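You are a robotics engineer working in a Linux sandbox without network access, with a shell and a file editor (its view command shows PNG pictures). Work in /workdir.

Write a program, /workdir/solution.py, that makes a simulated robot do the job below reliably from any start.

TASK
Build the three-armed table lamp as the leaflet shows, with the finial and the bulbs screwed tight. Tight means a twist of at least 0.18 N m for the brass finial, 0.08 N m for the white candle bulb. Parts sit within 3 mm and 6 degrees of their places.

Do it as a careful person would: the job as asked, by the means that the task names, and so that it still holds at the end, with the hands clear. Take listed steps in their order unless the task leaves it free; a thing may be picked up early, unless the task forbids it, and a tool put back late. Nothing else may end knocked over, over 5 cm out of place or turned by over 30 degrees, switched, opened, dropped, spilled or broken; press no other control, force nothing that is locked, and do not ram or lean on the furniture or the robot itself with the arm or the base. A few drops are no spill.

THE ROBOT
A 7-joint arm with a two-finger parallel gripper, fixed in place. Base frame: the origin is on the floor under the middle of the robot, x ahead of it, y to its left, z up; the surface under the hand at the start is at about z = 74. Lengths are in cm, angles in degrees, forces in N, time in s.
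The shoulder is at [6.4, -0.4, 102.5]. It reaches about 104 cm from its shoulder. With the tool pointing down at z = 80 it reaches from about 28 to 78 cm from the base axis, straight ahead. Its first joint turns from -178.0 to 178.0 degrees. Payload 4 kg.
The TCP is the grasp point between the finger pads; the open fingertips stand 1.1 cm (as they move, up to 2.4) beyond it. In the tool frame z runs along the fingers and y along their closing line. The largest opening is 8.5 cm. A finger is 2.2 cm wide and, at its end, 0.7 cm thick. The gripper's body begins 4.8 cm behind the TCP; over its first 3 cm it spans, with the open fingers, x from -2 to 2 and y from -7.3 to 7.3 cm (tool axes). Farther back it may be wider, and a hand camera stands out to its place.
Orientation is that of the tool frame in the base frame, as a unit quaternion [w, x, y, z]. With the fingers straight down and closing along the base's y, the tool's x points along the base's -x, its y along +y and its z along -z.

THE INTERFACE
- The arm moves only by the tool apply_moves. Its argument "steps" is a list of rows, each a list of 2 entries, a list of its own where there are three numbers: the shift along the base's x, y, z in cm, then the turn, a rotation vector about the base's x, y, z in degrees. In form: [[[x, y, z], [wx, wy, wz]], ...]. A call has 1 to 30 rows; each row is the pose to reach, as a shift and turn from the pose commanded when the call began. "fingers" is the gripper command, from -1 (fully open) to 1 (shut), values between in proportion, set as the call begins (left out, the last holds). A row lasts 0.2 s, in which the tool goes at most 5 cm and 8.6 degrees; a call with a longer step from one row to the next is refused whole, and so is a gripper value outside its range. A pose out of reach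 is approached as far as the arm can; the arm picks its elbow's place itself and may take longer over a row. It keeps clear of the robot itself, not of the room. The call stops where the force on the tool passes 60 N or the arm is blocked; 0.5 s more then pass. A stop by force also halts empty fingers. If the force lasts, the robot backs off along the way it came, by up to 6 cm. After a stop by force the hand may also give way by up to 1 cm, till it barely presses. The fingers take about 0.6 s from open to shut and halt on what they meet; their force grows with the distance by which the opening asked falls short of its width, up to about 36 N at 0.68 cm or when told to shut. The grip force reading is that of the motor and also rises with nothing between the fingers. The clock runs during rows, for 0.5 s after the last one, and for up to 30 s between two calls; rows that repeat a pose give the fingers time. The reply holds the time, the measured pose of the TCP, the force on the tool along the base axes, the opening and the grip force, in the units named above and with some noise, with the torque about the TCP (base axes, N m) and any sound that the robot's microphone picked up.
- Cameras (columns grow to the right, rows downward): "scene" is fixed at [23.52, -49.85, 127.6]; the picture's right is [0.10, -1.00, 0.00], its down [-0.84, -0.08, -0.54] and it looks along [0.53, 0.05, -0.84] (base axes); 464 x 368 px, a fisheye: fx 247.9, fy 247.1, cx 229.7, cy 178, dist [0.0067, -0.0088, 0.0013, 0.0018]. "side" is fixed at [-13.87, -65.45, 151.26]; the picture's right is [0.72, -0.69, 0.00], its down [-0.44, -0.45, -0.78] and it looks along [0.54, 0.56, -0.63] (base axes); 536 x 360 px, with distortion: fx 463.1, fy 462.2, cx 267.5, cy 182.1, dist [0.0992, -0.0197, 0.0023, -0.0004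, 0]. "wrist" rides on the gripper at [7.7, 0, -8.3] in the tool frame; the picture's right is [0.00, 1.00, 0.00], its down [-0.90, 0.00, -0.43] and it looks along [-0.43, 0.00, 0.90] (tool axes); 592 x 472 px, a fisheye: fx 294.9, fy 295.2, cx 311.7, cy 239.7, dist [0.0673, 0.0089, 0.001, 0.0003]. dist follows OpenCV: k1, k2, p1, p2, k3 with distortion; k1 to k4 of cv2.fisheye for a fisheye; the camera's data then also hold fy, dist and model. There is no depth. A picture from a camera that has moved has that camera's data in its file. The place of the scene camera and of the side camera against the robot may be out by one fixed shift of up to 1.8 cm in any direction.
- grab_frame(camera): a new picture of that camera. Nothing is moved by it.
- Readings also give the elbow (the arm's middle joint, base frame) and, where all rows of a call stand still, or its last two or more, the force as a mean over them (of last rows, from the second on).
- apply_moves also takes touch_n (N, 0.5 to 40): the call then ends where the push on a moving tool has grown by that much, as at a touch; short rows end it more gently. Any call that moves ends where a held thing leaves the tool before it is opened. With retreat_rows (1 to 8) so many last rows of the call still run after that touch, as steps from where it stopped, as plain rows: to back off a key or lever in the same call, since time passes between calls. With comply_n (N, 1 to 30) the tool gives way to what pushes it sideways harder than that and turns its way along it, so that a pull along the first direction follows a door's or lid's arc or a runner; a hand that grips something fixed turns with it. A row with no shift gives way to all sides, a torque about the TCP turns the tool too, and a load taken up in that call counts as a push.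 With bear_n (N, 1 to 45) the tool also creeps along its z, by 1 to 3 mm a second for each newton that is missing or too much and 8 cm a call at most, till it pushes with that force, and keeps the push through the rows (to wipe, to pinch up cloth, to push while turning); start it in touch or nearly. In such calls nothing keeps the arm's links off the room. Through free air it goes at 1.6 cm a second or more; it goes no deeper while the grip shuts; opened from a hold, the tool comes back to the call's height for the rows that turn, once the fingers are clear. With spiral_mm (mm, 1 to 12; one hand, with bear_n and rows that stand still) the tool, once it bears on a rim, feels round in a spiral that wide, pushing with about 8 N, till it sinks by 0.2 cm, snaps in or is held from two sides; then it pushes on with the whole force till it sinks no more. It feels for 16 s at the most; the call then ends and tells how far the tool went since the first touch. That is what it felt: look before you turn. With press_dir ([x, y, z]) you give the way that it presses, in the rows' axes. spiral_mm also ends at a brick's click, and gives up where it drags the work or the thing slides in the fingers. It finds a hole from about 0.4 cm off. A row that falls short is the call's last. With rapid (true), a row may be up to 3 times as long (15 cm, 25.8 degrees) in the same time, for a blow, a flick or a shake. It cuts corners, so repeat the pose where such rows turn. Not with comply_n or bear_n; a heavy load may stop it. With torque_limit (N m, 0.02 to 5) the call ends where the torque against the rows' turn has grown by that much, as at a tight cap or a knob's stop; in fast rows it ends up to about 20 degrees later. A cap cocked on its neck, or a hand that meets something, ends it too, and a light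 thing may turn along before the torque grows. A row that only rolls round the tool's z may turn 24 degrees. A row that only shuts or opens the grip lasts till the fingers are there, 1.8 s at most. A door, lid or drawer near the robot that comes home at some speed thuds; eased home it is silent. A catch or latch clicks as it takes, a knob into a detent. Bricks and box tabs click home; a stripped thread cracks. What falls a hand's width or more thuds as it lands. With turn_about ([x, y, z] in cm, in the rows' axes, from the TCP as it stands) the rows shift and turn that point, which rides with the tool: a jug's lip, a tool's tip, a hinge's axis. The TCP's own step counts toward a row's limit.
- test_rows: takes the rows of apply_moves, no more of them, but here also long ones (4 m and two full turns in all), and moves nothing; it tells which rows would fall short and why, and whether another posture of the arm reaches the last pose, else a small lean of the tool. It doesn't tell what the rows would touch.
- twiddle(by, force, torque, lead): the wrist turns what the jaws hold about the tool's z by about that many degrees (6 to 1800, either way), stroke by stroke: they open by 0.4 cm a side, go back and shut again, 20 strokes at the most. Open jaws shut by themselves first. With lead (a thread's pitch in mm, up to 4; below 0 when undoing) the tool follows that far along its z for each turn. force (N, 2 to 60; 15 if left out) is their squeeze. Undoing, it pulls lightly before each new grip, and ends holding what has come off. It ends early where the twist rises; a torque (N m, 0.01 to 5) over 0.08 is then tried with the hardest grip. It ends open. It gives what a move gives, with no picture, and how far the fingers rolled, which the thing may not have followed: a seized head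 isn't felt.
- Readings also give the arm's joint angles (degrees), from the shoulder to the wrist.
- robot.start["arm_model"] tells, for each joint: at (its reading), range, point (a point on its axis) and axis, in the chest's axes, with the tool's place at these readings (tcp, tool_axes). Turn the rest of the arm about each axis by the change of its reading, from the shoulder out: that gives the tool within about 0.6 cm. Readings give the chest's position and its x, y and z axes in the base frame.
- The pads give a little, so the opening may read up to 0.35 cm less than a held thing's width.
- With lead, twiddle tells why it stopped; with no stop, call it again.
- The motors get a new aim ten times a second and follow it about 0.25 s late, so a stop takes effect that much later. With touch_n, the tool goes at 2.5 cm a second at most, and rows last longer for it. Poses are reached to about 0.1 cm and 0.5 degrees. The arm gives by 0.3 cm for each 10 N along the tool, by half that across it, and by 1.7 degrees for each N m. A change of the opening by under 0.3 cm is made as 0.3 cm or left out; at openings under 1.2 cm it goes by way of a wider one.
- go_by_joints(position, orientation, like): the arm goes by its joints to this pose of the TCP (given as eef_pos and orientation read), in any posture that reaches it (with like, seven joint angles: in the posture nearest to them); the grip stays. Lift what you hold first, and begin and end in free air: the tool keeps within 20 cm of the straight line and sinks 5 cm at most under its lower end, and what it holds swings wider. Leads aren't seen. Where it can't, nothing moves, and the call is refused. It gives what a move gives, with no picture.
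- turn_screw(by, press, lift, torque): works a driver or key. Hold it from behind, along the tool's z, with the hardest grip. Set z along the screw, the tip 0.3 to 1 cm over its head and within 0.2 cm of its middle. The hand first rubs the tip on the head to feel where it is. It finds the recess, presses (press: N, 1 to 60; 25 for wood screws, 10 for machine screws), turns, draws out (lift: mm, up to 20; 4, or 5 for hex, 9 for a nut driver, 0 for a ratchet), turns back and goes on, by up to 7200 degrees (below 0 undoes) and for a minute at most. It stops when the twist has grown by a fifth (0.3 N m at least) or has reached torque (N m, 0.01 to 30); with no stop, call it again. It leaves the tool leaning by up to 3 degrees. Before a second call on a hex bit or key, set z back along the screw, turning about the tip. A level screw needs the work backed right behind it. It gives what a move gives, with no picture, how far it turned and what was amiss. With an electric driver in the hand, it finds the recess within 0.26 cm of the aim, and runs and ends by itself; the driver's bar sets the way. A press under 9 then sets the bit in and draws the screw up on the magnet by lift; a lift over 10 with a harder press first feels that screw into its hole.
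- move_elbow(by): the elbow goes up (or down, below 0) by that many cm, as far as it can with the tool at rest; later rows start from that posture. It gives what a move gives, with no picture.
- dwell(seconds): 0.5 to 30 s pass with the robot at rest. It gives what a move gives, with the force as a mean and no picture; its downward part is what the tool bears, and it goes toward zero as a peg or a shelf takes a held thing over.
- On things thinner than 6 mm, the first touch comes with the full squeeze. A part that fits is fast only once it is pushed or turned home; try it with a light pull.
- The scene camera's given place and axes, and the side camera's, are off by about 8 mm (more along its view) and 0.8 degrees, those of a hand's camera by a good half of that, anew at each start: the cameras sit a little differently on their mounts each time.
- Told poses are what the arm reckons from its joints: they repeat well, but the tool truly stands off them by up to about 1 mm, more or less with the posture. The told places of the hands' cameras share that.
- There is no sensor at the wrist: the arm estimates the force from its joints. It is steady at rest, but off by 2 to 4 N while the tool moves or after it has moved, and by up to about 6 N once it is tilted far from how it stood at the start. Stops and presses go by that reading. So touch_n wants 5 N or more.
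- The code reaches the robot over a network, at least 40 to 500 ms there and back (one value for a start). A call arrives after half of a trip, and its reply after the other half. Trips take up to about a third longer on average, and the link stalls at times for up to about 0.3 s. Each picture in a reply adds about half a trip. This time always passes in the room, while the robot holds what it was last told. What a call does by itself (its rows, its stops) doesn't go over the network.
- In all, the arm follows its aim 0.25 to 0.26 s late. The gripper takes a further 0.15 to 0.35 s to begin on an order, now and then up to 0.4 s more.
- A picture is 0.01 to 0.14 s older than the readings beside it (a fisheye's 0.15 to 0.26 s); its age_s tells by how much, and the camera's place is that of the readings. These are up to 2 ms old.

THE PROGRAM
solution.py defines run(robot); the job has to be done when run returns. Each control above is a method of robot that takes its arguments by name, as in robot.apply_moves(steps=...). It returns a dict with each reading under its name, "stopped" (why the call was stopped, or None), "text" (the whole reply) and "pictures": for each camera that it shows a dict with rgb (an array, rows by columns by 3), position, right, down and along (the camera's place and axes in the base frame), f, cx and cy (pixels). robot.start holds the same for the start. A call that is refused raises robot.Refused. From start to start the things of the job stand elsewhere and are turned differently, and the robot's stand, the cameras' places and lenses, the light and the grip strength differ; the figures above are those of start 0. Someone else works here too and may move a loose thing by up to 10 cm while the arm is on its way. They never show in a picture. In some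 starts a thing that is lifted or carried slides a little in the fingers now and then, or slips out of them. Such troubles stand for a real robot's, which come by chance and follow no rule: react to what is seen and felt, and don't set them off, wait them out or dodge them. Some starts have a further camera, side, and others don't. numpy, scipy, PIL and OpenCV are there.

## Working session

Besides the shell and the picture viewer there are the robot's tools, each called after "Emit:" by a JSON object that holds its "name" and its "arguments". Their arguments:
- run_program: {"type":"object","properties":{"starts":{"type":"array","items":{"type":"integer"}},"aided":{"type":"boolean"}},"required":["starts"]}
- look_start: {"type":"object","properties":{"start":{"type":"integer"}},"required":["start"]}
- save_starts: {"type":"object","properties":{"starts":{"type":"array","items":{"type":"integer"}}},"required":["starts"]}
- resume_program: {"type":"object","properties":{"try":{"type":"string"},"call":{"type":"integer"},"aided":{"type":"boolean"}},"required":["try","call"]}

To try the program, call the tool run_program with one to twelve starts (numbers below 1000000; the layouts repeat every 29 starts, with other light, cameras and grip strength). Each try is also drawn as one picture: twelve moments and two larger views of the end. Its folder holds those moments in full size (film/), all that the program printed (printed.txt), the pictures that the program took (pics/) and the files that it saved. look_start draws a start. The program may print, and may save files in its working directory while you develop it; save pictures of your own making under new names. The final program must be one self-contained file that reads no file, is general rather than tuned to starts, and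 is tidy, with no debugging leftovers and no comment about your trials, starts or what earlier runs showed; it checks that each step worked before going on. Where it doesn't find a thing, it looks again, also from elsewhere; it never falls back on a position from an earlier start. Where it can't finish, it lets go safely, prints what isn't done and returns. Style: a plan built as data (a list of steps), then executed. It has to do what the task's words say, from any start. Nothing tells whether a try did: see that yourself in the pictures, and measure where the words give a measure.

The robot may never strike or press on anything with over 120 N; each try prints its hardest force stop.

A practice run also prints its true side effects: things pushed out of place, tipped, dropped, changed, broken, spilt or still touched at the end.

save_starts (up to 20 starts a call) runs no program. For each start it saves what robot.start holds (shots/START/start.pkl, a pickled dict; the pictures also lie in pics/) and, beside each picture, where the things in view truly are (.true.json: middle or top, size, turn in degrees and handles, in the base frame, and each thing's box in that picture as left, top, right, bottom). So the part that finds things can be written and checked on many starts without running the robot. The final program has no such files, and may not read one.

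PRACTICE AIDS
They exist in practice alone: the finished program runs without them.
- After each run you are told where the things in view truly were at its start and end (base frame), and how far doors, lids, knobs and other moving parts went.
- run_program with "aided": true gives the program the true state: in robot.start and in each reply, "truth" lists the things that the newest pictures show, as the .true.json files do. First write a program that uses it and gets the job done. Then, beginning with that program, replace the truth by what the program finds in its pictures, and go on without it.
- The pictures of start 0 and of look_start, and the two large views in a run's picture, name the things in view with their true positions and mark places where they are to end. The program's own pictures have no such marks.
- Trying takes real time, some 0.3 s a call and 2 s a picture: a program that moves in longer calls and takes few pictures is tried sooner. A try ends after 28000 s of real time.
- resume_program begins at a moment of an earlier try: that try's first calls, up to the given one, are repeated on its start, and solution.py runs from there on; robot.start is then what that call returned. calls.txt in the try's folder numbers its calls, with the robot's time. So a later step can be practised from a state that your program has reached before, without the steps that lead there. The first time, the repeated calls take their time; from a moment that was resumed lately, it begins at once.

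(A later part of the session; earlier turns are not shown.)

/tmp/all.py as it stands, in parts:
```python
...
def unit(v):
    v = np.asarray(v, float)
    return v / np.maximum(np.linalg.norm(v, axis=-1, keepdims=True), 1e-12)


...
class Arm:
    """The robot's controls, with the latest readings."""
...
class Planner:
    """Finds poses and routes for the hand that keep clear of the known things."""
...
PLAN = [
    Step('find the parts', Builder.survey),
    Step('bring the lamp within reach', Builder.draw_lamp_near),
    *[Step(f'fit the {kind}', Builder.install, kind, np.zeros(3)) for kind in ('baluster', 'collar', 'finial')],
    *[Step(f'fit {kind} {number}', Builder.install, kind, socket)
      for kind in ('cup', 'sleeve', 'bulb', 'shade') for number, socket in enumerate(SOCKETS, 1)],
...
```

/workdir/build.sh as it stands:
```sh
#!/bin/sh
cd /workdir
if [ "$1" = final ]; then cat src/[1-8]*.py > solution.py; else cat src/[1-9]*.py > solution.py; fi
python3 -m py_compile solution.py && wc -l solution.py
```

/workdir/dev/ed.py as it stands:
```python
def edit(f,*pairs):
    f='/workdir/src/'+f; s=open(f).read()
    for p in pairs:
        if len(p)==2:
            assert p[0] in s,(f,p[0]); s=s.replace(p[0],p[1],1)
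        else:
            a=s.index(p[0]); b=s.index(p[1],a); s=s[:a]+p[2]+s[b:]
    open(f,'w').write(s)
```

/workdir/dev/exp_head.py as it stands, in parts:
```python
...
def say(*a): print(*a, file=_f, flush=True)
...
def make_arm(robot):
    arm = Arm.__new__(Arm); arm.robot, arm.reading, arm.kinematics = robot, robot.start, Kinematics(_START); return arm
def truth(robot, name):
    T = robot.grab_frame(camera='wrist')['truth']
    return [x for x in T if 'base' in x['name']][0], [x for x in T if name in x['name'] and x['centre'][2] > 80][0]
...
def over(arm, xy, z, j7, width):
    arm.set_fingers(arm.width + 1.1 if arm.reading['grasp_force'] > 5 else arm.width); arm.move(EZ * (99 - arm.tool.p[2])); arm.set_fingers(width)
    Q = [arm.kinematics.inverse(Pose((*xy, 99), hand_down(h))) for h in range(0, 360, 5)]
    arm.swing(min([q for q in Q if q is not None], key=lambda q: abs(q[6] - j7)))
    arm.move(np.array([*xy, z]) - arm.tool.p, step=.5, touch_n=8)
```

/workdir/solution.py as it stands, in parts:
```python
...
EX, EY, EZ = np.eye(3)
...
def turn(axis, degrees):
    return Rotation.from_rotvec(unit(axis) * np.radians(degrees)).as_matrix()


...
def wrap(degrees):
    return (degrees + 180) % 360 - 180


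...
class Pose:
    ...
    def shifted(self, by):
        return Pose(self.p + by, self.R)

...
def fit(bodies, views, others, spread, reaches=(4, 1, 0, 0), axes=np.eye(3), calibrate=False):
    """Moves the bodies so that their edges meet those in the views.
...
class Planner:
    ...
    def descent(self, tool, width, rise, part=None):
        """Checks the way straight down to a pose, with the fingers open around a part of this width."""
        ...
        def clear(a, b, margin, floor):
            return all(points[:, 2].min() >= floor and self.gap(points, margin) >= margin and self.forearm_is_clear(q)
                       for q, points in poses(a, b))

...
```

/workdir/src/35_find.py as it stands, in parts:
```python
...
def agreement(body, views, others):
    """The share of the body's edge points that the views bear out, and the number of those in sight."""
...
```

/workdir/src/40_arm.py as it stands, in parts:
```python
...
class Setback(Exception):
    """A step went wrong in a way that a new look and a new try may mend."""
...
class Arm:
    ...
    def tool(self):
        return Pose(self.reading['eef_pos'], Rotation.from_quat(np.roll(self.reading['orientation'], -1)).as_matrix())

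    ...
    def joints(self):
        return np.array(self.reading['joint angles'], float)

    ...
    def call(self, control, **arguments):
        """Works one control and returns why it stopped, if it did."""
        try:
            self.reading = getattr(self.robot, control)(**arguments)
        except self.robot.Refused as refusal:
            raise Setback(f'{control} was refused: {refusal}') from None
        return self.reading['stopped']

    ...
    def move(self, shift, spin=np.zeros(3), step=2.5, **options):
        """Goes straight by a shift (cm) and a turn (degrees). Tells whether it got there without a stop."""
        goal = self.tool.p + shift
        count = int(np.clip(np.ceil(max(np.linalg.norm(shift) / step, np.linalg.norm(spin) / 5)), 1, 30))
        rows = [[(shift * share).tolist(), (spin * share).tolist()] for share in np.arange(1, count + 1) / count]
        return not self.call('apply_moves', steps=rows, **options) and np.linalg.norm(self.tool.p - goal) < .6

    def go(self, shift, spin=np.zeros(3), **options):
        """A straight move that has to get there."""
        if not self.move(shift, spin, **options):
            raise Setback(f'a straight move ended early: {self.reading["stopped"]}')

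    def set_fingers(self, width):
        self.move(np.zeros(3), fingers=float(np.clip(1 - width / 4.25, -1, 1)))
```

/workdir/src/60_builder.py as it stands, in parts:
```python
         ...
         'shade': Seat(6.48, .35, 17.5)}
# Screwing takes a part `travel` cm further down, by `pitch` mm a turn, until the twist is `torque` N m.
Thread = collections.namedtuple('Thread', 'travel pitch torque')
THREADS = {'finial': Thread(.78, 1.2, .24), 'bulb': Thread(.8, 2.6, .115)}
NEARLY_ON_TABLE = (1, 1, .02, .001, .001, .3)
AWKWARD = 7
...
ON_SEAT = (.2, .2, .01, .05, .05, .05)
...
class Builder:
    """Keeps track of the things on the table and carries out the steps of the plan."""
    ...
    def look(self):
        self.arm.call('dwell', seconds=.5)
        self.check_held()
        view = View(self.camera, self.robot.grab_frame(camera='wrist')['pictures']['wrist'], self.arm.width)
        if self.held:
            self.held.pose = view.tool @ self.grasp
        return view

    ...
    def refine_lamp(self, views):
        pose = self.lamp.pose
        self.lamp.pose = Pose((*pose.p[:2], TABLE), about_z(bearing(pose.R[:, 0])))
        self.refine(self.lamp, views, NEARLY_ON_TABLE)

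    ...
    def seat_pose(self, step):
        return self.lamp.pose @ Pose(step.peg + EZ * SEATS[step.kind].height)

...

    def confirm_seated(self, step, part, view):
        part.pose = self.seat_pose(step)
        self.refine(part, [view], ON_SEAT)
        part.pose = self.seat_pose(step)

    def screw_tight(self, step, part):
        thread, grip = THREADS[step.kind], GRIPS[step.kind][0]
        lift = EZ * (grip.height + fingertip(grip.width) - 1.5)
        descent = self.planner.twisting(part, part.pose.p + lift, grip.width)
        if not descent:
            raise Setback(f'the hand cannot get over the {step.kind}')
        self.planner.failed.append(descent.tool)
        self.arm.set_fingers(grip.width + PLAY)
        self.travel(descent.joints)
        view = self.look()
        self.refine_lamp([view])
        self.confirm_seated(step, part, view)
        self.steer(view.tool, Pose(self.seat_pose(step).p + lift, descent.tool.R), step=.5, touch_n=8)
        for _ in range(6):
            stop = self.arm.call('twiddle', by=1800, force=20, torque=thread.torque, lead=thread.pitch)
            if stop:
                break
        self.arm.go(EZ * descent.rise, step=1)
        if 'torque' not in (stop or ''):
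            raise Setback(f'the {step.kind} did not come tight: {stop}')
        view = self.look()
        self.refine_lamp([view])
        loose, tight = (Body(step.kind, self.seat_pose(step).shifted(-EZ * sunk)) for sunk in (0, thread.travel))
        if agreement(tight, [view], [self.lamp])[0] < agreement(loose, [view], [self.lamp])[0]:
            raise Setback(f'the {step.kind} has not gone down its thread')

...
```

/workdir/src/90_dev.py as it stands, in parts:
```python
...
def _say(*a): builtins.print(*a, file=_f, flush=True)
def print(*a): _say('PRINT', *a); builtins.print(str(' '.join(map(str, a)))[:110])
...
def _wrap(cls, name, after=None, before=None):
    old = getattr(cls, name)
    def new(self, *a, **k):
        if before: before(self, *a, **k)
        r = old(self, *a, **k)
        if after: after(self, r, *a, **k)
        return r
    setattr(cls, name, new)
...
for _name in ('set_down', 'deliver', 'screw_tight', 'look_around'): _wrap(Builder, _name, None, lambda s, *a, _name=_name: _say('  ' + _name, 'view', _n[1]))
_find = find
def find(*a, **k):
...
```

```bash
cd /workdir/dev && python3 - <<'E'
from ed import edit
edit('40_arm.py',
('''    def set_fingers(self, width):''','''    def roll(self, degrees, limit):
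        """Rolls the hand slowly about the tool's z, and returns the twist that it then reads against that way."""
        axis, count = self.tool.axis, int(np.ceil(abs(degrees) / .35))
        rows = [[[0, 0, 0], (axis * degrees * share).tolist()] for share in np.arange(1, count + 1) / count]
        self.call('apply_moves', steps=rows, torque_limit=limit)
        return -axis @ self.reading['ft_torque']

    def set_fingers(self, width):'''))
edit('60_builder.py',
('# Screwing takes a part','NEARLY_ON_TABLE =','''# Screwing takes a part `travel` cm down, by `pitch` mm a turn. Twists in N m: the one to `aim` at, and the `least`.
Thread = collections.namedtuple('Thread', 'travel pitch aim least')
THREADS = {'finial': Thread(.78, 1.2, .31, .23), 'bulb': Thread(.8, 2.6, .155, .115)}
'''),
('    def confirm_seated(','    def screw_tight(','''    def confirm_seated(self, step, part, view):
        """Makes sure that the part is on its peg, however far it has gone down its thread."""
        for sunk in np.linspace(0, THREADS[step.kind].travel, 3) if step.kind in THREADS else (0,):
            part.pose = self.seat_pose(step).shifted(-EZ * sunk)
            if confirm(copy.copy(part), [view], [self.lamp], ON_SEAT):
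                return
        raise Setback(f'the {step.kind} is not on its seat')

    def tighten(self, thread):
        """Turns on in small steps with the hardest grip, and returns the greatest twist that the part took.

        Half the difference between turning on and easing back is free of the reading's offset.
        """
        width, twists, limit = self.arm.width, [0], 2.6 * thread.aim
        self.arm.set_fingers(0)
        while twists[-1] < thread.aim and len(twists) < 16:
            twists.append((self.arm.roll(4.5, limit) - self.arm.roll(-1.4, limit)) / 2)
        self.arm.set_fingers(width)
        return max(twists)

'''),
('''        for _ in range(6):
            stop = self.arm.call('twiddle\'''','''        view = self.look()
        self.refine_lamp([view])
        loose''','''        for _ in range(6):
            if self.arm.call('twiddle', by=1800, force=20, torque=thread.least, lead=thread.pitch):
                break
        twist = self.tighten(thread)
        self.arm.go(EZ * descent.rise, step=1)
        if twist < thread.least:
            raise Setback(f'the {step.kind} took a twist of only {twist:.2f} N m')
'''),
('''        fit([body], views, self.bodies, spread, (5, 2, 0, 0))
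        share, count = agreement(body, views[-1:], self.bodies)
        if count and share < .38:
''','''        if not confirm(body, views, self.bodies, spread):
'''))
edit('35_find.py',
('def settle(','''def confirm(body, views, others, spread):
    """Fits a body that should be about where it is. Tells whether the last view allows that it is there."""
    fit([body], views, others, spread, (5, 2, 0, 0))
    share, count = agreement(body, views[-1:], others)
    return share > .38 or not count


def settle('''))
E
cd /workdir; cat > /tmp/e.py <<'E'
def run(robot):
    arm = make_arm(robot); b = Builder.__new__(Builder); b.arm = arm
    old = arm.roll; log = []
    def roll(*a):
        t = old(*a); log.append('%.2f%s' % (t, '*' if arm.reading['stopped'] else '')); return t
    arm.roll = roll
    for name, xy, z, w in (('finial', (53.04, -4.98), 90.95, 3.9), ('bulb', (60.84, -5.04), 88.45, 4.5)):
        th = THREADS[name]
        for j7, undo in ((60, 0), (0, 50), (-100, 95), (-160, 160), (-160, 0)):
            over(arm, xy, z, j7, w)
            free = [round((old(4.5, 1) - old(-1.4, 1)) / 2, 3) for _ in range(3)]
            if undo:
                arm.set_fingers(0); arm.move(np.zeros(3), EZ * undo); arm.set_fingers(w)
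                arm.call('twiddle', by=1800, force=20, torque=th.least, lead=th.pitch)
            B, p = truth(robot, name); r0 = wrap(p['yaw'] - B['yaw']), B['yaw']; log.clear(); j = arm.joints[[2, 6]]
            t = b.tighten(th); B, p = truth(robot, name)
            say(name, j, 'free', np.array(free), r0, '->', wrap(p['yaw'] - B['yaw']), B['yaw'], p['centre'], round(t, 3), ' '.join(log))
            if np.linalg.norm(np.array(p['centre'][:2]) - xy) > .15: xy = p['centre'][:2]
E
cat src/[1-6]*.py dev/exp_head.py /tmp/e.py > solution.py; python3 -m py_compile solution.py
```

```text
(no output)
```

Emit:
{"name": "resume_program", "arguments": {"try": "015_start0", "call": 584, "aided": true}}

```text
start 0: the program ran to its end; ended at 2052 s after 360 calls; force stops 0; side effects: none; picture: runs/021_start0/film.png
truly, at the start (base frame, cm): cream lamp base middle [54.3, -5.0, 81.1], turned -90.0 degrees; blue china baluster middle [68.7, -28.0, 77.2], turned -107.0 degrees; brass collar middle [34.1, -11.0, 74.6], turned -135.0 degrees; brass shade cup middle [35.2, 14.5, 74.7], turned 2.0 degrees; cream candle sleeve middle [64.3, -44.2, 75.9], turned -107.0 degrees; pink tulip shade middle [72.3, 29.0, 78.9], turned -150.0 degrees; brass shade cup middle [41.1, 28.7, 74.7], turned -171.0 degrees; cream candle sleeve middle [48.1, -19.2, 75.9], turned -178.0 degrees; pink tulip shade middle [31.7, 1.5, 78.9], turned -153.0 degrees; brass shade cup middle [52.9, 30.8, 74.7], turned 21.0 degrees; cream candle sleeve middle [33.3, -19.7, 75.9], turned 150.0 degrees; pink tulip shade middle [46.0, 12.4, 78.9], turned 32.0 degrees; brass finial middle [33.7, -28.4, 75.4], turned -122.0 degrees; white candle bulb middle [41.5, -37.0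, 75.6], turned 26.0 degrees; white candle bulb middle [41.8, -6.8, 75.6], turned -140.0 degrees; white candle bulb middle [50.9, -52.5, 75.6], turned -94.0 degrees
truly, at the end (base frame, cm): cream lamp base middle [54.2, -4.9, 81.1], turned -93.0 degrees; blue china baluster middle [52.9, -4.8, 82.7], turned -2.0 degrees; brass collar middle [53.0, -4.9, 86.5], turned 161.0 degrees; brass shade cup middle [48.7, -11.4, 80.7], turned -15.0 degrees; cream candle sleeve middle [48.7, -11.5, 82.4], turned -93.0 degrees; pink tulip shade middle [65.0, 25.3, 76.9], turned 105.0 degrees; brass shade cup middle [49.3, 2.0, 80.7], turned 127.0 degrees; cream candle sleeve middle [49.3, 2.0, 82.4], turned -137.0 degrees; pink tulip shade middle [31.7, 1.5, 78.9], turned -153.0 degrees; brass shade cup middle [60.7, -5.3, 80.7], turned 31.0 degrees; cream candle sleeve middle [60.8, -5.2, 82.4], turned 179.0 degrees; pink tulip shade middle [46.0, 12.4, 78.9], turned 32.0 degrees; brass finial middle [52.9, -4.9, 89.2], turned -124.0 degrees; white candle bulb middle [41.5, -37.0, 75.6], turned 26.0 degrees; white candle bulb middle [41.8, -6.8, 75.6], turned -140.0 degrees; white candle bulb middle [60.7, -5.2, 87.1], turned 62.0 degrees
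```

```bash
cd /workdir && cat runs/021_start0/out.txt | sed 's/  */ /g'
```

```text
finial [ 1.4 52.7] free [-0. 0.01 -0.01] (-18.0, -90.0) -> -24.0 -90.0 [53.1, -5.0, 89.2] 0.36 0.41 0.04 0.63 -0.09
finial [-13.6 52.1] free [-0.02 0.03 0.01] (-22.0, -90.0) -> -27.0 -90.0 [53.1, -5.0, 89.2] 0.37 0.55 0.03 0.67 -0.07
finial [ 2.7 -90. ] free [ 0.01 -0.02 0.03] (-23.0, -90.0) -> -25.0 -90.0 [53.1, -5.0, 89.2] 0.33 0.57 -0.09
finial [ -6.9 -97.6] free [ 0. 0.02 -0. ] (-27.0, -90.0) -> -29.0 -91.0 [53.1, -5.0, 89.2] 0.324 0.57 0.01 0.57 -0.03 0.73 0.08
finial [ 4.9 -165.2] free [-0.01 -0.01 0.03] (-29.0, -91.0) -> -32.0 -92.0 [52.9, -4.9, 89.2] 0.34 0.50 -0.02 0.31 -0.15 0.33 -0.17 0.36 -0.14 0.32 -0.19 0.32 -0.22 0.57 -0.04 0.55 0.08 0.73 0.24 0.66 -0.02
bulb [ 1.1 51.7] free [-0.01 -0.01 0.01] (158.0, -92.0) -> 154.0 -92.0 [60.7, -5.2, 87.1] 0.145 0.28 -0.01 0.19* -0.02 0.16* 0.02 0.19* 0.05 0.19* 0.00 0.22* 0.01 0.24* 0.03 0.22* 0.01 0.21* 0.00 0.23* 0.03 0.19* -0.02 0.19* -0.01 0.19* -0.01 0.19* -0.01 0.19* -0.00
bulb [-13.5 46.9] free [0.02 0.01 0.02] (157.0, -92.0) -> 154.0 -92.0 [60.7, -5.2, 87.1] 0.125 0.31 0.06 0.22* 0.04 0.23* 0.05 0.23* 0.05 0.21* 0.04 0.23* 0.04 0.23* 0.04 0.21* 0.03 0.18* 0.01 0.18* -0.01 0.16* -0.03 0.18* -0.03 0.16* 0.00 0.15* -0.05 0.17* -0.03
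bulb [ 4.4 -99.5] free [ 0.02 0.01 -0.01] (160.0, -92.0) -> 154.0 -92.0 [60.7, -5.2, 87.1] 0.14 0.26 -0.01 0.25 -0.03 0.14* -0.04 0.17* -0.00 0.20* 0.02 0.18* -0.02 0.11* -0.07 0.14* -0.06 0.15* -0.07 0.15* -0.05 0.16* -0.04 0.21* -0.01 0.18* -0.02 0.22* 0.01 0.20* -0.02
bulb [ -3.4 -105.1] free [ 0.04 0.03 -0.02] (159.0, -92.0) -> 154.0 -92.0 [60.7, -5.2, 87.1] 0.135 0.25 -0.02 0.21* -0.02 0.21* -0.02 0.24* 0.03 0.22* 0.02 0.23* 0.03 0.25* 0.04 0.25* 0.02 0.24* 0.01 0.25* 0.03 0.22* 0.04 0.27* 0.04 0.23* 0.04 0.19* 0.03 0.18* 0.02
bulb [ 5.1 -165.7] free [-0.02 -0.01 0.02] (154.0, -92.0) -> 155.0 -93.0 [60.7, -5.2, 87.1] 0.11 0.07* -0.10 0.10* -0.10 0.13* -0.09 0.10* -0.07 0.11* -0.01 0.13* -0.04 0.12* -0.01 0.11* -0.05 0.20* 0.01 0.18* 0.02 0.18* -0.02 0.16* -0.01 0.21* 0.03 0.25* 0.07 0.26* 0.14
```

```bash
cd /workdir/dev && python3 - <<'E'
from ed import edit
edit('40_arm.py',
('    def roll(self','    def set_fingers(','''    def twist(self, enough):
        """Rolls the hand slowly a little further and eases it back. Returns the twist that it met.

        Half the difference between the two ways is free of the reading's offset.
        """
        axis, readings = self.tool.axis, []
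        for count, degrees in ((13, .35), (4, -.35)):
            rows = [[[0, 0, 0], (axis * degrees * row).tolist()] for row in range(1, count + 1)]
            if 'torque' in (self.call('apply_moves', steps=rows, torque_limit=2.6 * enough) or ''):
                return enough
            readings.append(-axis @ self.reading['ft_torque'])
        return (readings[0] - readings[1]) / 2

'''))
edit('60_builder.py',
('    def tighten(','    def screw_tight(','''    def tighten(self, thread):
        """Turns on in small steps with the hardest grip, and returns the greatest twist that the part took."""
        width, twists = self.arm.width, [0]
        self.arm.set_fingers(0)
        while twists[-1] < thread.aim and len(twists) < 16:
            twists.append(self.arm.twist(thread.aim))
        self.arm.set_fingers(width)
        return max(twists)

'''))
edit('90_dev.py',("_find = find","_wrap(Arm, 'twist', lambda s, r, *a: _say('      twist', round(r, 3)))\n_find = find"))
E
cd /workdir; cat > /tmp/e.py <<'E'
def run(robot):
    arm = make_arm(robot); b = Builder.__new__(Builder); b.arm = arm
    old = arm.twist; log = []; texts = set()
    def twist(*a):
        t = old(*a); log.append('%.2f%s' % (t, '*' if arm.reading['stopped'] else '')); texts.add(arm.reading['stopped']); return t
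    arm.twist = twist
    for name, xy, z, w in (('bulb', (60.84, -5.04), 88.45, 4.5), ('finial', (53.04, -4.98), 90.95, 3.9)):
        th = THREADS[name]
        for j7, undo in ((60, 0), (0, 50), (-100, 95), (-174, 0)):
            over(arm, xy, z, j7, w)
            if undo:
                arm.set_fingers(0); arm.move(np.zeros(3), EZ * undo); arm.set_fingers(w)
                arm.call('twiddle', by=1800, force=20, torque=th.least, lead=th.pitch)
            if j7 < -170:
                arm.set_fingers(0); arm.move(np.zeros(3), EZ * 25); arm.set_fingers(w); arm.move(np.zeros(3), -EZ * 45)
            B, p = truth(robot, name); r0 = wrap(p['yaw'] - B['yaw']), B['yaw']; log.clear(); j = arm.joints[[2, 6]]
            t = b.tighten(th); B, p = truth(robot, name)
            say(name, j, r0, '->', wrap(p['yaw'] - B['yaw']), B['yaw'], p['centre'], round(t, 3), ' '.join(log), arm.joints[[2, 6]])
    say(texts)
E
cat src/[1-6]*.py dev/exp_head.py /tmp/e.py > solution.py; python3 -m py_compile solution.py
```

```text
(no output)
```

Emit:
{"name": "resume_program", "arguments": {"try": "015_start0", "call": 584, "aided": true}}

```text
start 0: the program ran to its end; ended at 1694 s after 183 calls; force stops 0; side effects: none; picture: runs/022_start0/film.png
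truly, at the start (base frame, cm): cream lamp base middle [54.3, -5.0, 81.1], turned -90.0 degrees; blue china baluster middle [68.7, -28.0, 77.2], turned -107.0 degrees; brass collar middle [34.1, -11.0, 74.6], turned -135.0 degrees; brass shade cup middle [35.2, 14.5, 74.7], turned 2.0 degrees; cream candle sleeve middle [64.3, -44.2, 75.9], turned -107.0 degrees; pink tulip shade middle [72.3, 29.0, 78.9], turned -150.0 degrees; brass shade cup middle [41.1, 28.7, 74.7], turned -171.0 degrees; cream candle sleeve middle [48.1, -19.2, 75.9], turned -178.0 degrees; pink tulip shade middle [31.7, 1.5, 78.9], turned -153.0 degrees; brass shade cup middle [52.9, 30.8, 74.7], turned 21.0 degrees; cream candle sleeve middle [33.3, -19.7, 75.9], turned 150.0 degrees; pink tulip shade middle [46.0, 12.4, 78.9], turned 32.0 degrees; brass finial middle [33.7, -28.4, 75.4], turned -122.0 degrees; white candle bulb middle [41.5, -37.0, 75.6], turned 26.0 degrees; white candle bulb middle [41.8, -6.8, 75.6], turned -140.0 degrees; white candle bulb middle [50.9, -52.5, 75.6], turned -94.0 degrees
truly, at the end (base frame, cm): cream lamp base middle [54.6, -5.4, 81.1], turned -101.0 degrees; blue china baluster middle [53.3, -5.1, 82.7], turned -11.0 degrees; brass collar middle [53.3, -5.1, 86.5], turned 153.0 degrees; brass shade cup middle [48.1, -11.0, 80.7], turned -24.0 degrees; cream candle sleeve middle [48.1, -11.1, 82.4], turned -102.0 degrees; pink tulip shade middle [65.0, 25.3, 76.9], turned 105.0 degrees; brass shade cup middle [50.7, 2.2, 80.7], turned 118.0 degrees; cream candle sleeve middle [50.7, 2.2, 82.4], turned -145.0 degrees; pink tulip shade middle [31.7, 1.5, 78.9], turned -153.0 degrees; brass shade cup middle [60.9, -6.7, 80.7], turned 22.0 degrees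; cream candle sleeve middle [61.0, -6.6, 82.4], turned 170.0 degrees; pink tulip shade middle [46.0, 12.4, 78.9], turned 32.0 degrees; brass finial middle [53.3, -5.1, 89.2], turned -127.0 degrees; white candle bulb middle [41.5, -37.0, 75.6], turned 26.0 degrees; white candle bulb middle [41.8, -6.8, 75.6], turned -140.0 degrees; white candle bulb middle [60.9, -6.7, 87.1], turned 55.0 degrees
```

```bash
cd /workdir && cat runs/022_start0/out.txt | sed 's/  */ /g' | cut -c1-700
```

```text
bulb [-0.8 60. ] (158.0, -90.0) -> 153.0 -90.0 [60.9, -5.0, 87.0] 0.155 0.14 0.15* [ 0.8 54.4]
bulb [-16.2 59.6] (161.0, -90.0) -> 153.0 -90.0 [60.9, -5.0, 87.0] 0.155 0.14 0.15 0.15* [-14.2 52.7]
bulb [ 3.9 -97.7] (157.0, -95.0) -> 153.0 -95.0 [60.6, -5.4, 87.0] 0.155 0.15* [ 4.9 -100.7]
bulb [ 20.6 -173.5] (179.0, -95.0) -> 156.0 -94.0 [60.7, -5.3, 87.1] 0.17 0.06 0.08 0.08 0.12 0.13 0.15 0.17 [ 60.8 -175. ]
finial [-0.4 61. ] (-18.0, -94.0) -> -30.0 -98.0 [53.3, -4.7, 89.2] 0.3 0.27 0.20 0.19 0.27 0.29 0.29 0.30 0.30 0.30 0.28 0.27 0.25 0.27 0.21 0.30 [10.8 19. ]
finial [-5.7 21.9] (-19.0, -98.0) -> -22.0 -98.0 [53.3, -4.7, 89.2] 0.325 0.32 [-4.8 18.8]
finial [ -9.4 -47.4] (-27.0, -97.0) -> -29.0 -97.0 [53.2, -4.6, 89.2] 0.33 0.29 0.33 [ -7.6 -52.8]
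finial [ 19.9 -173.3] (-5.0, -97.0) -> -26.0 -101.0 [53.3, -5.1, 89.2] 0.31 0.07 0.11 0.13 0.24 0.27 0.28 0.28 0.24 0.18 0.16 0.29 0.19 0.21 0.31 [ 96.9 -174.5]
{None, 'stopped in row 13: the torque grew by the amount asked; the commanded pose is now the measured one', 'stopped in row 8: the torque grew by the amount asked; the commanded pose is now the measured one'}
```

```bash
cd /workdir/dev && python3 - <<'E'
from ed import edit
edit('60_builder.py',
('''        width, twists = self.arm.width, [0]
''','''        width, twists = self.arm.width, [0]
        if self.arm.joints[6] < -115:
            self.arm.go(np.zeros(3), EZ * 60)
'''))
E
cd /workdir; cat > /tmp/e.py <<'E'
def run(robot):
    arm = make_arm(robot)
    over(arm, (53.04, -4.98), 90.95, 90, 3.9); arm.set_fingers(0)
    for i in range(4):
        arm.move(EX * 2, step=.3); print(arm.reading['contact_force'], arm.reading['ft_torque'], truth(robot, 'finial')[0]['centre'])
    arm.set_fingers(5); arm.move(EZ * 10)
E
cat src/[1-6]*.py dev/exp_head.py /tmp/e.py > solution.py; python3 -m py_compile solution.py
```

```text
(no output)
```

Emit:
{"name": "resume_program", "arguments": {"try": "015_start0", "call": 584, "aided": true}}

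```text
start 0: the program ran to its end; ended at 1263 s after 16 calls; force stops 0; side effects: none; picture: runs/023_start0/film.png
truly, at the start (base frame, cm): cream lamp base middle [54.3, -5.0, 81.1], turned -90.0 degrees; blue china baluster middle [68.7, -28.0, 77.2], turned -107.0 degrees; brass collar middle [34.1, -11.0, 74.6], turned -135.0 degrees; brass shade cup middle [35.2, 14.5, 74.7], turned 2.0 degrees; cream candle sleeve middle [64.3, -44.2, 75.9], turned -107.0 degrees; pink tulip shade middle [72.3, 29.0, 78.9], turned -150.0 degrees; brass shade cup middle [41.1, 28.7, 74.7], turned -171.0 degrees; cream candle sleeve middle [48.1, -19.2, 75.9], turned -178.0 degrees; pink tulip shade middle [31.7, 1.5, 78.9], turned -153.0 degrees; brass shade cup middle [52.9, 30.8, 74.7], turned 21.0 degrees; cream candle sleeve middle [33.3, -19.7, 75.9], turned 150.0 degrees; pink tulip shade middle [46.0, 12.4, 78.9], turned 32.0 degrees; brass finial middle [33.7, -28.4, 75.4], turned -122.0 degrees; white candle bulb middle [41.5, -37.0, 75.6], turned 26.0 degrees; white candle bulb middle [41.8, -6.8, 75.6], turned -140.0 degrees; white candle bulb middle [50.9, -52.5, 75.6], turned -94.0 degrees
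truly, at the end (base frame, cm): cream lamp base middle [54.5, -4.5, 81.1], turned -96.0 degrees; blue china baluster middle [53.2, -4.3, 82.7], turned -5.0 degrees; brass collar middle [53.2, -4.3, 86.5], turned 159.0 degrees; brass shade cup middle [48.6, -10.6, 80.7], turned -14.0 degrees; cream candle sleeve middle [48.5, -10.6, 82.4], turned -94.0 degrees; pink tulip shade middle [65.0, 25.3, 76.9], turned 105.0 degrees; brass shade cup middle [50.0, 2.8, 80.7], turned 114.0 degrees; cream candle sleeve middle [50.0, 2.8, 82.4], turned -133.0 degrees; pink tulip shade middle [31.7, 1.5, 78.9], turned -153.0 degrees; brass shade cup middle [60.9, -5.1, 80.7], turned 31.0 degrees; cream candle sleeve middle [60.9, -5.2, 82.4], turned -166.0 degrees; pink tulip shade middle [46.0, 12.4, 78.9], turned 32.0 degrees; brass finial middle [53.2, -4.3, 89.2], turned -114.0 degrees; white candle bulb middle [41.5, -37.0, 75.6], turned 26.0 degrees; white candle bulb middle [41.8, -6.8, 75.6], turned -140.0 degrees; white candle bulb middle [60.9, -5.2, 87.1], turned 62.0 degrees
[-14.8, 1.5, 11.6] [-0.21, 0.52, 0.15] [54.9, -5.0, 81.5]
[-12.4, 0.5, 17.0] [-0.14, 0.51, 0.09] [56.0, -4.9, 82.0]
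[-14.5, 1.4, 16.6] [0.11, 0.84, 0.14] [57.0, -4.9, 82.4]
[-11.0, 2.3, 17.4] [0.01, 1.01, 0.16] [58.1, -4.8, 82.6]
```

```bash
cd /workdir && for s in 12 17 20; do sed -n '/STEP bring/,/STEP fit the bal/p' runs/014_start$s/out.txt | tail -8 | cut -c1-170; done; cat > src/95_exp.py <<'E'


_pn = Planner.pull_needed
Planner.pull_needed = lambda s, lamp: unit(_pn(s, lamp)) * 8
del PLAN[2:-1]
_move = Arm.move
def _mv(self, shift, *a, **k):
    r = _move(self, shift, *a, **k)
    if k.get('step') == .3: _say('TRUTH', [(t['centre'], t['tilt'], t['yaw']) for t in self.robot.grab_frame(camera='wrist')['truth'] if 'base' in t['name']])
    return r
Arm.move = _mv
E
./build.sh; rm src/95_exp.py
```

```text
   c39 apply 99.9 [71.15, 2.46, 85.0] [0.0, 0.04, -7.98, 0.04, -0.09, 0.1] F [-1.0, 0.7, 1.1] w 2.48 j [2, 57, 1, 50, -1, 73, -90]  
   c40 apply 101.3 [71.19, 2.46, 85.06] [0.0, 0.0, 0.0, 0.0, 0.0, 0.0] F [0.5, 0.5, 0.8] w 0.75 j [2, 57, 1, 50, -1, 73, -90]  
   c41 apply 105.5 [66.55, 2.33, 84.99] [-4.95, -0.19, 0.0, 0.0, 0.0, 0.0] F [7.7, 0.4, 0.2] w 0.75 j [2, 50, 1, 66, -1, 64, -90]  
   c42 apply 107.2 [66.55, 2.32, 84.97] [0.0, 0.0, 0.0, 0.0, 0.0, 0.0] F [-0.2, 0.5, 0.0] w 2.55 j [3, 50, 1, 66, -1, 64, -90]  
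   c43 apply 109.7 [66.15, 2.32, 93.04] [0.0, 0.0, 8.0, 0.0, 0.0, 0.0] F [0.0, -2.2, 1.3] w 2.52 j [3, 45, 2, 60, -1, 74, -89]  
   c45 view 11 draw_lamp_near
      refine base [ 0.   -0.01  0.  ] [  0.86 415.  ]
STEP fit the baluster c45 111.0 167 24
   c36 apply 78.5 [70.51, -1.56, 85.04] [0.08, -0.05, -8.02, -0.06, -0.05, -0.03] F [0.4, 0.9, 1.4] w 2.48 j [-1, 56, 2, 53, -2, 71, -89]  
   c37 apply 79.8 [70.48, -1.55, 85.02] [0.0, 0.0, 0.0, 0.0, 0.0, 0.0] F [-0.2, 0.7, 1.2] w 0.8 j [-1, 56, 2, 53, -2, 71, -89]  
   c38 apply 83.4 [66.44, -1.5, 85.01] [-4.45, 0.1, 0.0, 0.0, 0.0, 0.0] F [7.6, 0.6, 0.7] w 0.77 j [-1, 49, 2, 67, -1, 63, -89]  
   c39 apply 85.0 [66.47, -1.5, 85.01] [0.0, 0.0, 0.0, 0.0, 0.0, 0.0] F [1.6, 0.5, -0.1] w 2.53 j [-1, 50, 2, 66, -1, 64, -89]  
   c40 apply 87.3 [66.03, -1.42, 93.05] [0.0, 0.0, 8.0, 0.0, 0.0, 0.0] F [0.5, 2.9, -0.6] w 2.53 j [0, 45, 2, 61, -2, 74, -89]  
   c42 view 11 draw_lamp_near
      refine base [ 0.    0.02 -0.01] [  0.83 427.  ]
STEP fit the baluster c42 88.4 141 25
   c36 apply 82.1 [70.72, 6.73, 84.92] [0.12, 0.02, -8.03, -0.08, 0.1, -0.31] F [-1.1, 0.1, 2.9] w 2.52 j [6, 57, 2, 51, -1, 72, -89]  
   c37 apply 83.5 [70.73, 6.73, 84.93] [0.0, 0.0, 0.0, 0.0, 0.0, 0.0] F [-1.4, -0.1, 3.3] w 0.77 j [6, 57, 2, 51, -1, 72, -89]  
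   c38 apply 87.7 [66.13, 6.2, 84.87] [-4.92, -0.51, 0.0, 0.0, 0.0, 0.0] F [5.8, 0.0, 0.3] w 0.77 j [6, 50, 2, 67, -1, 63, -89]  
   c39 apply 89.7 [66.13, 6.2, 84.88] [0.0, 0.0, 0.0, 0.0, 0.0, 0.0] F [-0.7, -0.6, 0.3] w 2.52 j [6, 50, 2, 67, -1, 64, -89]  
   c40 apply 92.0 [65.87, 6.25, 93.01] [0.0, 0.0, 8.0, 0.0, 0.0, 0.0] F [-2.4, 1.7, -0.1] w 2.52 j [7, 45, 2, 60, -2, 75, -89]  
   c42 view 11 draw_lamp_near
      refine base [ 0.01 -0.    0.01] [  0.86 391.  ]
STEP fit the baluster c42 93.3 162 24
1526 solution.py
```

Emit:
{"name": "run_program", "arguments": {"starts": [12,17], "aided": true}}

```text
start 12: the program ran to its end; ended at 178 s after 76 calls; force stops 0; side effects: none; picture: runs/024_start12/film.png
truly, at the start (base frame, cm): cream lamp base middle [70.9, 3.8, 81.1], turned 14.0 degrees; blue china baluster middle [50.1, -30.3, 77.2], turned 12.0 degrees; brass collar middle [44.2, -34.8, 74.6], turned -8.0 degrees; brass shade cup middle [70.9, 20.3, 74.7], turned 3.0 degrees; cream candle sleeve middle [81.2, -25.0, 75.9], turned 113.0 degrees; pink tulip shade middle [80.6, 44.8, 78.9], turned 162.0 degrees; brass shade cup middle [62.4, 33.5, 74.7], turned 16.0 degrees; cream candle sleeve middle [47.8, 1.9, 75.9], turned 25.0 degrees; pink tulip shade middle [53.4, 21.6, 78.9], turned -149.0 degrees; brass shade cup middle [55.6, 8.1, 74.7], turned -40.0 degrees; cream candle sleeve middle [80.7, -10.8, 75.9], turned -91.0 degrees; pink tulip shade middle [50.4, 34.6, 78.9], turned 78.0 degrees; brass finial middle [60.7, -18.9, 75.4], turned 136.0 degrees; white candle bulb middle [60.5, -43.4, 75.6], turned 140.0 degrees; white candle bulb middle [56.6, -9.2, 75.6], turned 16.0 degrees; white candle bulb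 middle [47.5, -22.0, 75.6], turned -88.0 degrees
truly, at the end (base frame, cm): cream lamp base middle [63.2, 3.4, 81.1], turned 17.0 degrees; blue china baluster middle [50.1, -30.3, 77.2], turned 12.0 degrees; brass collar middle [44.2, -34.8, 74.6], turned -8.0 degrees; brass shade cup middle [70.9, 20.3, 74.7], turned 3.0 degrees; cream candle sleeve middle [81.2, -25.0, 75.9], turned 113.0 degrees; pink tulip shade middle [80.6, 44.8, 78.9], turned 162.0 degrees; brass shade cup middle [62.4, 33.5, 74.7], turned 16.0 degrees; cream candle sleeve middle [47.8, 1.9, 75.9], turned 25.0 degrees; pink tulip shade middle [53.4, 21.6, 78.9], turned -149.0 degrees; brass shade cup middle [57.1, 9.0, 74.7], turned -70.0 degrees; cream candle sleeve middle [80.7, -10.8, 75.9], turned -91.0 degrees; pink tulip shade middle [50.4, 34.6, 78.9], turned 78.0 degrees; brass finial middle [60.7, -18.9, 75.4], turned 136.0 degrees; white candle bulb middle [60.5, -43.4, 75.6], turned 140.0 degrees; white candle bulb middle [56.6, -9.2, 75.6], turned 16.0 degrees; white candle bulb middle [47.5, -22.0, 75.6], turned -88.0 degrees
The lamp is built.

start 17: the program ran to its end; ended at 109 s after 48 calls; force stops 0; side effects: none; picture: runs/024_start17/film.png
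truly, at the start (base frame, cm): cream lamp base middle [71.7, -1.7, 81.1], turned -99.0 degrees; blue china baluster middle [61.8, -17.9, 77.2], turned 83.0 degrees; brass collar middle [76.2, -14.6, 74.6], turned -85.0 degrees; brass shade cup middle [58.8, 33.2, 74.7], turned 49.0 degrees; cream candle sleeve middle [47.5, -29.7, 75.9], turned -83.0 degrees; pink tulip shade middle [59.6, 22.3, 78.9], turned -74.0 degrees; brass shade cup middle [71.3, 33.1, 74.7], turned -3.0 degrees; cream candle sleeve middle [57.2, -10.6, 75.9], turned -80.0 degrees; pink tulip shade middle [47.9, 6.0, 78.9], turned 158.0 degrees; brass shade cup middle [48.0, 33.6, 74.7], turned -32.0 degrees; cream candle sleeve middle [49.8, -6.1, 75.9], turned -161.0 degrees; pink tulip shade middle [56.5, 11.7, 78.9], turned -176.0 degrees; brass finial middle [71.8, 12.6, 75.4], turned 9.0 degrees; white candle bulb middle [86.7, -28.8, 75.6], turned -55.0 degrees; white candle bulb middle [54.3, -34.0, 75.6], turned 81.0 degrees; white candle bulb middle [59.1, -25.8, 75.6], turned -97.0 degrees
truly, at the end (base frame, cm): cream lamp base middle [64.1, -1.7, 81.1], turned -106.0 degrees; blue china baluster middle [61.8, -17.9, 77.2], turned 83.0 degrees; brass collar middle [76.2, -14.6, 74.6], turned -85.0 degrees; brass shade cup middle [58.8, 33.2, 74.7], turned 49.0 degrees; cream candle sleeve middle [47.5, -29.7, 75.9], turned -83.0 degrees; pink tulip shade middle [59.6, 22.3, 78.9], turned -74.0 degrees; brass shade cup middle [71.3, 33.1, 74.7], turned -3.0 degrees; cream candle sleeve middle [57.2, -10.6, 75.9], turned -80.0 degrees; pink tulip shade middle [47.9, 6.0, 78.9], turned 158.0 degrees; brass shade cup middle [48.0, 33.6, 74.7], turned -32.0 degrees; cream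 candle sleeve middle [49.8, -6.1, 75.9], turned -161.0 degrees; pink tulip shade middle [56.5, 11.7, 78.9], turned -176.0 degrees; brass finial middle [71.8, 12.6, 75.4], turned 9.0 degrees; white candle bulb middle [86.7, -28.8, 75.6], turned -55.0 degrees; white candle bulb middle [54.3, -34.0, 75.6], turned 81.0 degrees; white candle bulb middle [59.1, -25.8, 75.6], turned -97.0 degrees
The lamp is built.
```

```bash
cd /workdir && for s in 12 17; do sed -n '/STEP bring/,/STEP stand/p' runs/024_start$s/out.txt | tail -9 | cut -c1-170; done
```

```text
   c65 apply 150.6 [71.13, 2.55, 84.95] [-0.03, 0.02, -8.04, 0.09, 0.13, 0.02] F [-1.8, 0.7, 1.0] w 2.48 j [3, 57, 2, 51, -2, 72, -89]  
   c66 apply 152.0 [71.18, 2.55, 84.99] [0.0, 0.0, 0.0, 0.0, 0.0, 0.0] F [-0.1, 0.5, 1.5] w 0.75 j [3, 57, 2, 51, -2, 72, -89]  
   c67 apply 158.2 [63.55, 2.2, 84.91] [-7.99, -0.3, 0.0, 0.0, 0.0, 0.0] F [6.4, 0.7, -0.7] w 0.75 j [2, 46, 1, 75, -1, 59, -90]  
TRUTH [([63.2, 3.4, 81.1], 0, 17.0)]
   c68 apply 160.6 [63.54, 2.2, 84.96] [0.0, 0.0, 0.0, 0.0, 0.0, 0.0] F [0.5, -0.4, -0.6] w 2.55 j [2, 46, 1, 74, -1, 59, -90]  
   c69 apply 163.2 [63.15, 2.13, 93.03] [0.0, 0.0, 8.0, 0.0, 0.0, 0.0] F [-0.3, 0.6, 0.3] w 2.52 j [3, 41, 1, 68, -1, 71, -89]  
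   c71 view 16 draw_lamp_near
      refine base [-0. -0.  0.] [  0.85 419.  ]
STEP stand clear c71 164.6 145 41
   c37 apply 84.8 [70.45, -1.47, 85.02] [0.08, 0.06, -7.99, 0.02, 0.06, -0.21] F [-1.2, -0.1, 1.0] w 2.48 j [-1, 56, 1, 53, -1, 71, -90]  
   c38 apply 86.0 [70.45, -1.46, 85.03] [0.0, 0.0, 0.0, 0.0, 0.0, 0.0] F [-1.9, 0.6, 0.2] w 0.8 j [-1, 56, 1, 53, -1, 71, -90]  
   c39 apply 92.1 [62.85, -1.28, 84.98] [-8.0, 0.19, 0.0, 0.0, 0.0, 0.0] F [7.3, 0.9, 1.6] w 0.77 j [-1, 45, 2, 76, -1, 58, -89]  
TRUTH [([64.1, -1.7, 81.1], 0, -106.0)]
   c40 apply 93.9 [62.85, -1.28, 84.98] [0.0, 0.0, 0.0, 0.0, 0.0, 0.0] F [1.6, 1.1, 1.7] w 2.53 j [-1, 45, 2, 76, -1, 59, -89]  
   c41 apply 96.2 [62.52, -1.21, 93.04] [0.0, 0.0, 8.0, 0.0, 0.0, 0.0] F [0.0, 1.2, 0.8] w 2.53 j [0, 40, 2, 70, -1, 70, -89]  
   c43 view 11 draw_lamp_near
      refine base [ 0.    0.01 -0.02] [  0.82 429.  ]
STEP stand clear c43 97.3 94 39
```

```bash
cd /workdir && grep -h -B1 -A1 "left the tool" runs/01[45]_start*/out.txt | grep -v PRINT | cut -c1-150; grep -h "found \[(" runs/01[45]_start*/out.txt | awk 'length<200'
```

```text
   c944 view 175 pick
   c945 apply 1896.5 [62.88, 36.86, 89.44] [0.0, 0.0, 12.0, 0.0, 0.0, 0.0] F [-0.2, -0.3, -1.9] w 0.32 j [33, 50, -1, 57, 1, 62, -3] STOP stopped in r
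   c946 apply 1897.7 [62.88, 36.86, 89.4] [0.0, 0.0, 0.0, 0.0, 0.0, 0.0] F [0.1, -0.4, -2.1] w 0.8 j [33, 50, -1, 57, 1, 62, -3]  
--
   c70 view 19 pick
   c71 apply 142.4 [55.22, 8.63, 88.43] [0.0, 0.0, 12.0, 0.0, 0.0, 0.0] F [0.4, -0.1, -2.3] w 0.0 j [11, 35, 2, 89, -2, 56, -53] STOP stopped in row 1
   c72 apply 144.0 [55.23, 8.63, 88.43] [0.0, 0.0, 0.0, 0.0, 0.0, 0.0] F [0.5, 0.2, -2.0] w 0.59 j [11, 35, 2, 89, -2, 57, -53]  
--
   c241 view 60 pick
   c242 apply 599.5 [73.76, 42.9, 86.47] [0.0, 0.0, 12.0, 0.0, 0.0, 0.0] F [2.1, -0.2, -1.8] w 2.12 j [33, 66, 2, 31, -1, 63, -2] STOP stopped in row 
   c243 apply 603.5 [73.62, 42.82, 98.45] [0.0, 0.0, 12.0, 0.0, 0.0, 0.0] F [1.1, -0.8, -3.1] w 0.0 j [33, 69, 9, 2, -8, 88, -3]  
--
   c599 view 132 pick
   c600 apply 1457.4 [40.04, 6.61, 90.21] [0.0, 0.0, 12.0, 0.0, 0.0, 0.0] F [0.5, 1.4, -0.6] w 0.0 j [15, 12, 0, 125, 8, 35, -37] STOP stopped in row 
   c601 apply 1458.7 [40.06, 6.63, 90.2] [0.0, 0.0, 0.0, 0.0, 0.0, 0.0] F [0.3, 1.4, -0.8] w 0.6 j [15, 12, 0, 125, 8, 35, -37]  
--
   c607 go_by 1660.3 [36.22, 65.79, 96.58]  F [-1.3, 1.1, -1.7] w 5.77 j [65, 57, -1, 30, 2, 83, -6]  
   c608 go_by 1662.3 [53.67, 49.15, 100.98]  F [3.2, -3.9, 2.9] w 1.49 j [46, 48, -2, 41, 4, 81, -10] STOP the held thing left the tool; the commanded
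   c610 apply 1666.0 [52.7, 50.13, 100.7] [0.0, 0.0, 0.0, 0.0, 0.0, 0.0] F [-1.7, 0.8, 0.9] w 0.59 j [47, 48, -2, 41, 3, 80, -10]  
--
   c657 view 142 pick
   c658 apply 1759.0 [50.9, 52.92, 88.31] [0.0, 0.0, 12.0, 0.0, 0.0, 0.0] F [-0.5, 1.7, 0.9] w 4.56 j [50, 53, 1, 54, 0, 63, -5] STOP stopped in row 5
   c660 apply 1762.8 [50.9, 52.92, 88.3] [0.0, 0.0, 0.0, 0.0, 0.0, 0.0] F [-0.7, 1.4, 0.7] w 0.59 j [50, 53, 1, 54, 0, 63, -5]  
  found [('cup', [63.3, 27.2, 74.7], 0)]
  found [('shade', [59.6, 22.3, 78.9], 0)]
  found [('bulb', [60.0, 3.0, 75.8], 97)]
  found [('cup', [47.7, 40.5, 74.7], 0)]
  found [('baluster', [49.5, -3.1, 77.2], 0)]
  found [('bulb', [62.2, -4.5, 75.8], 97)]
  found [('shade', [62.5, 37.7, 78.9], 0)]
  found [('collar', [51.1, 7.5, 74.6], 0)]
  found [('cup', [74.1, 42.7, 74.7], 0)]
  found [('shade', [40.9, 5.3, 78.9], 0)]
  found [('cup', [51.8, 23.9, 74.7], 0)]
  found [('shade', [51.0, 52.9, 78.9], 0)]
  found [('shade', [50.9, 53.1, 78.9], 0)]
  found [('collar', [69.6, -25.9, 74.6], 0)]
```

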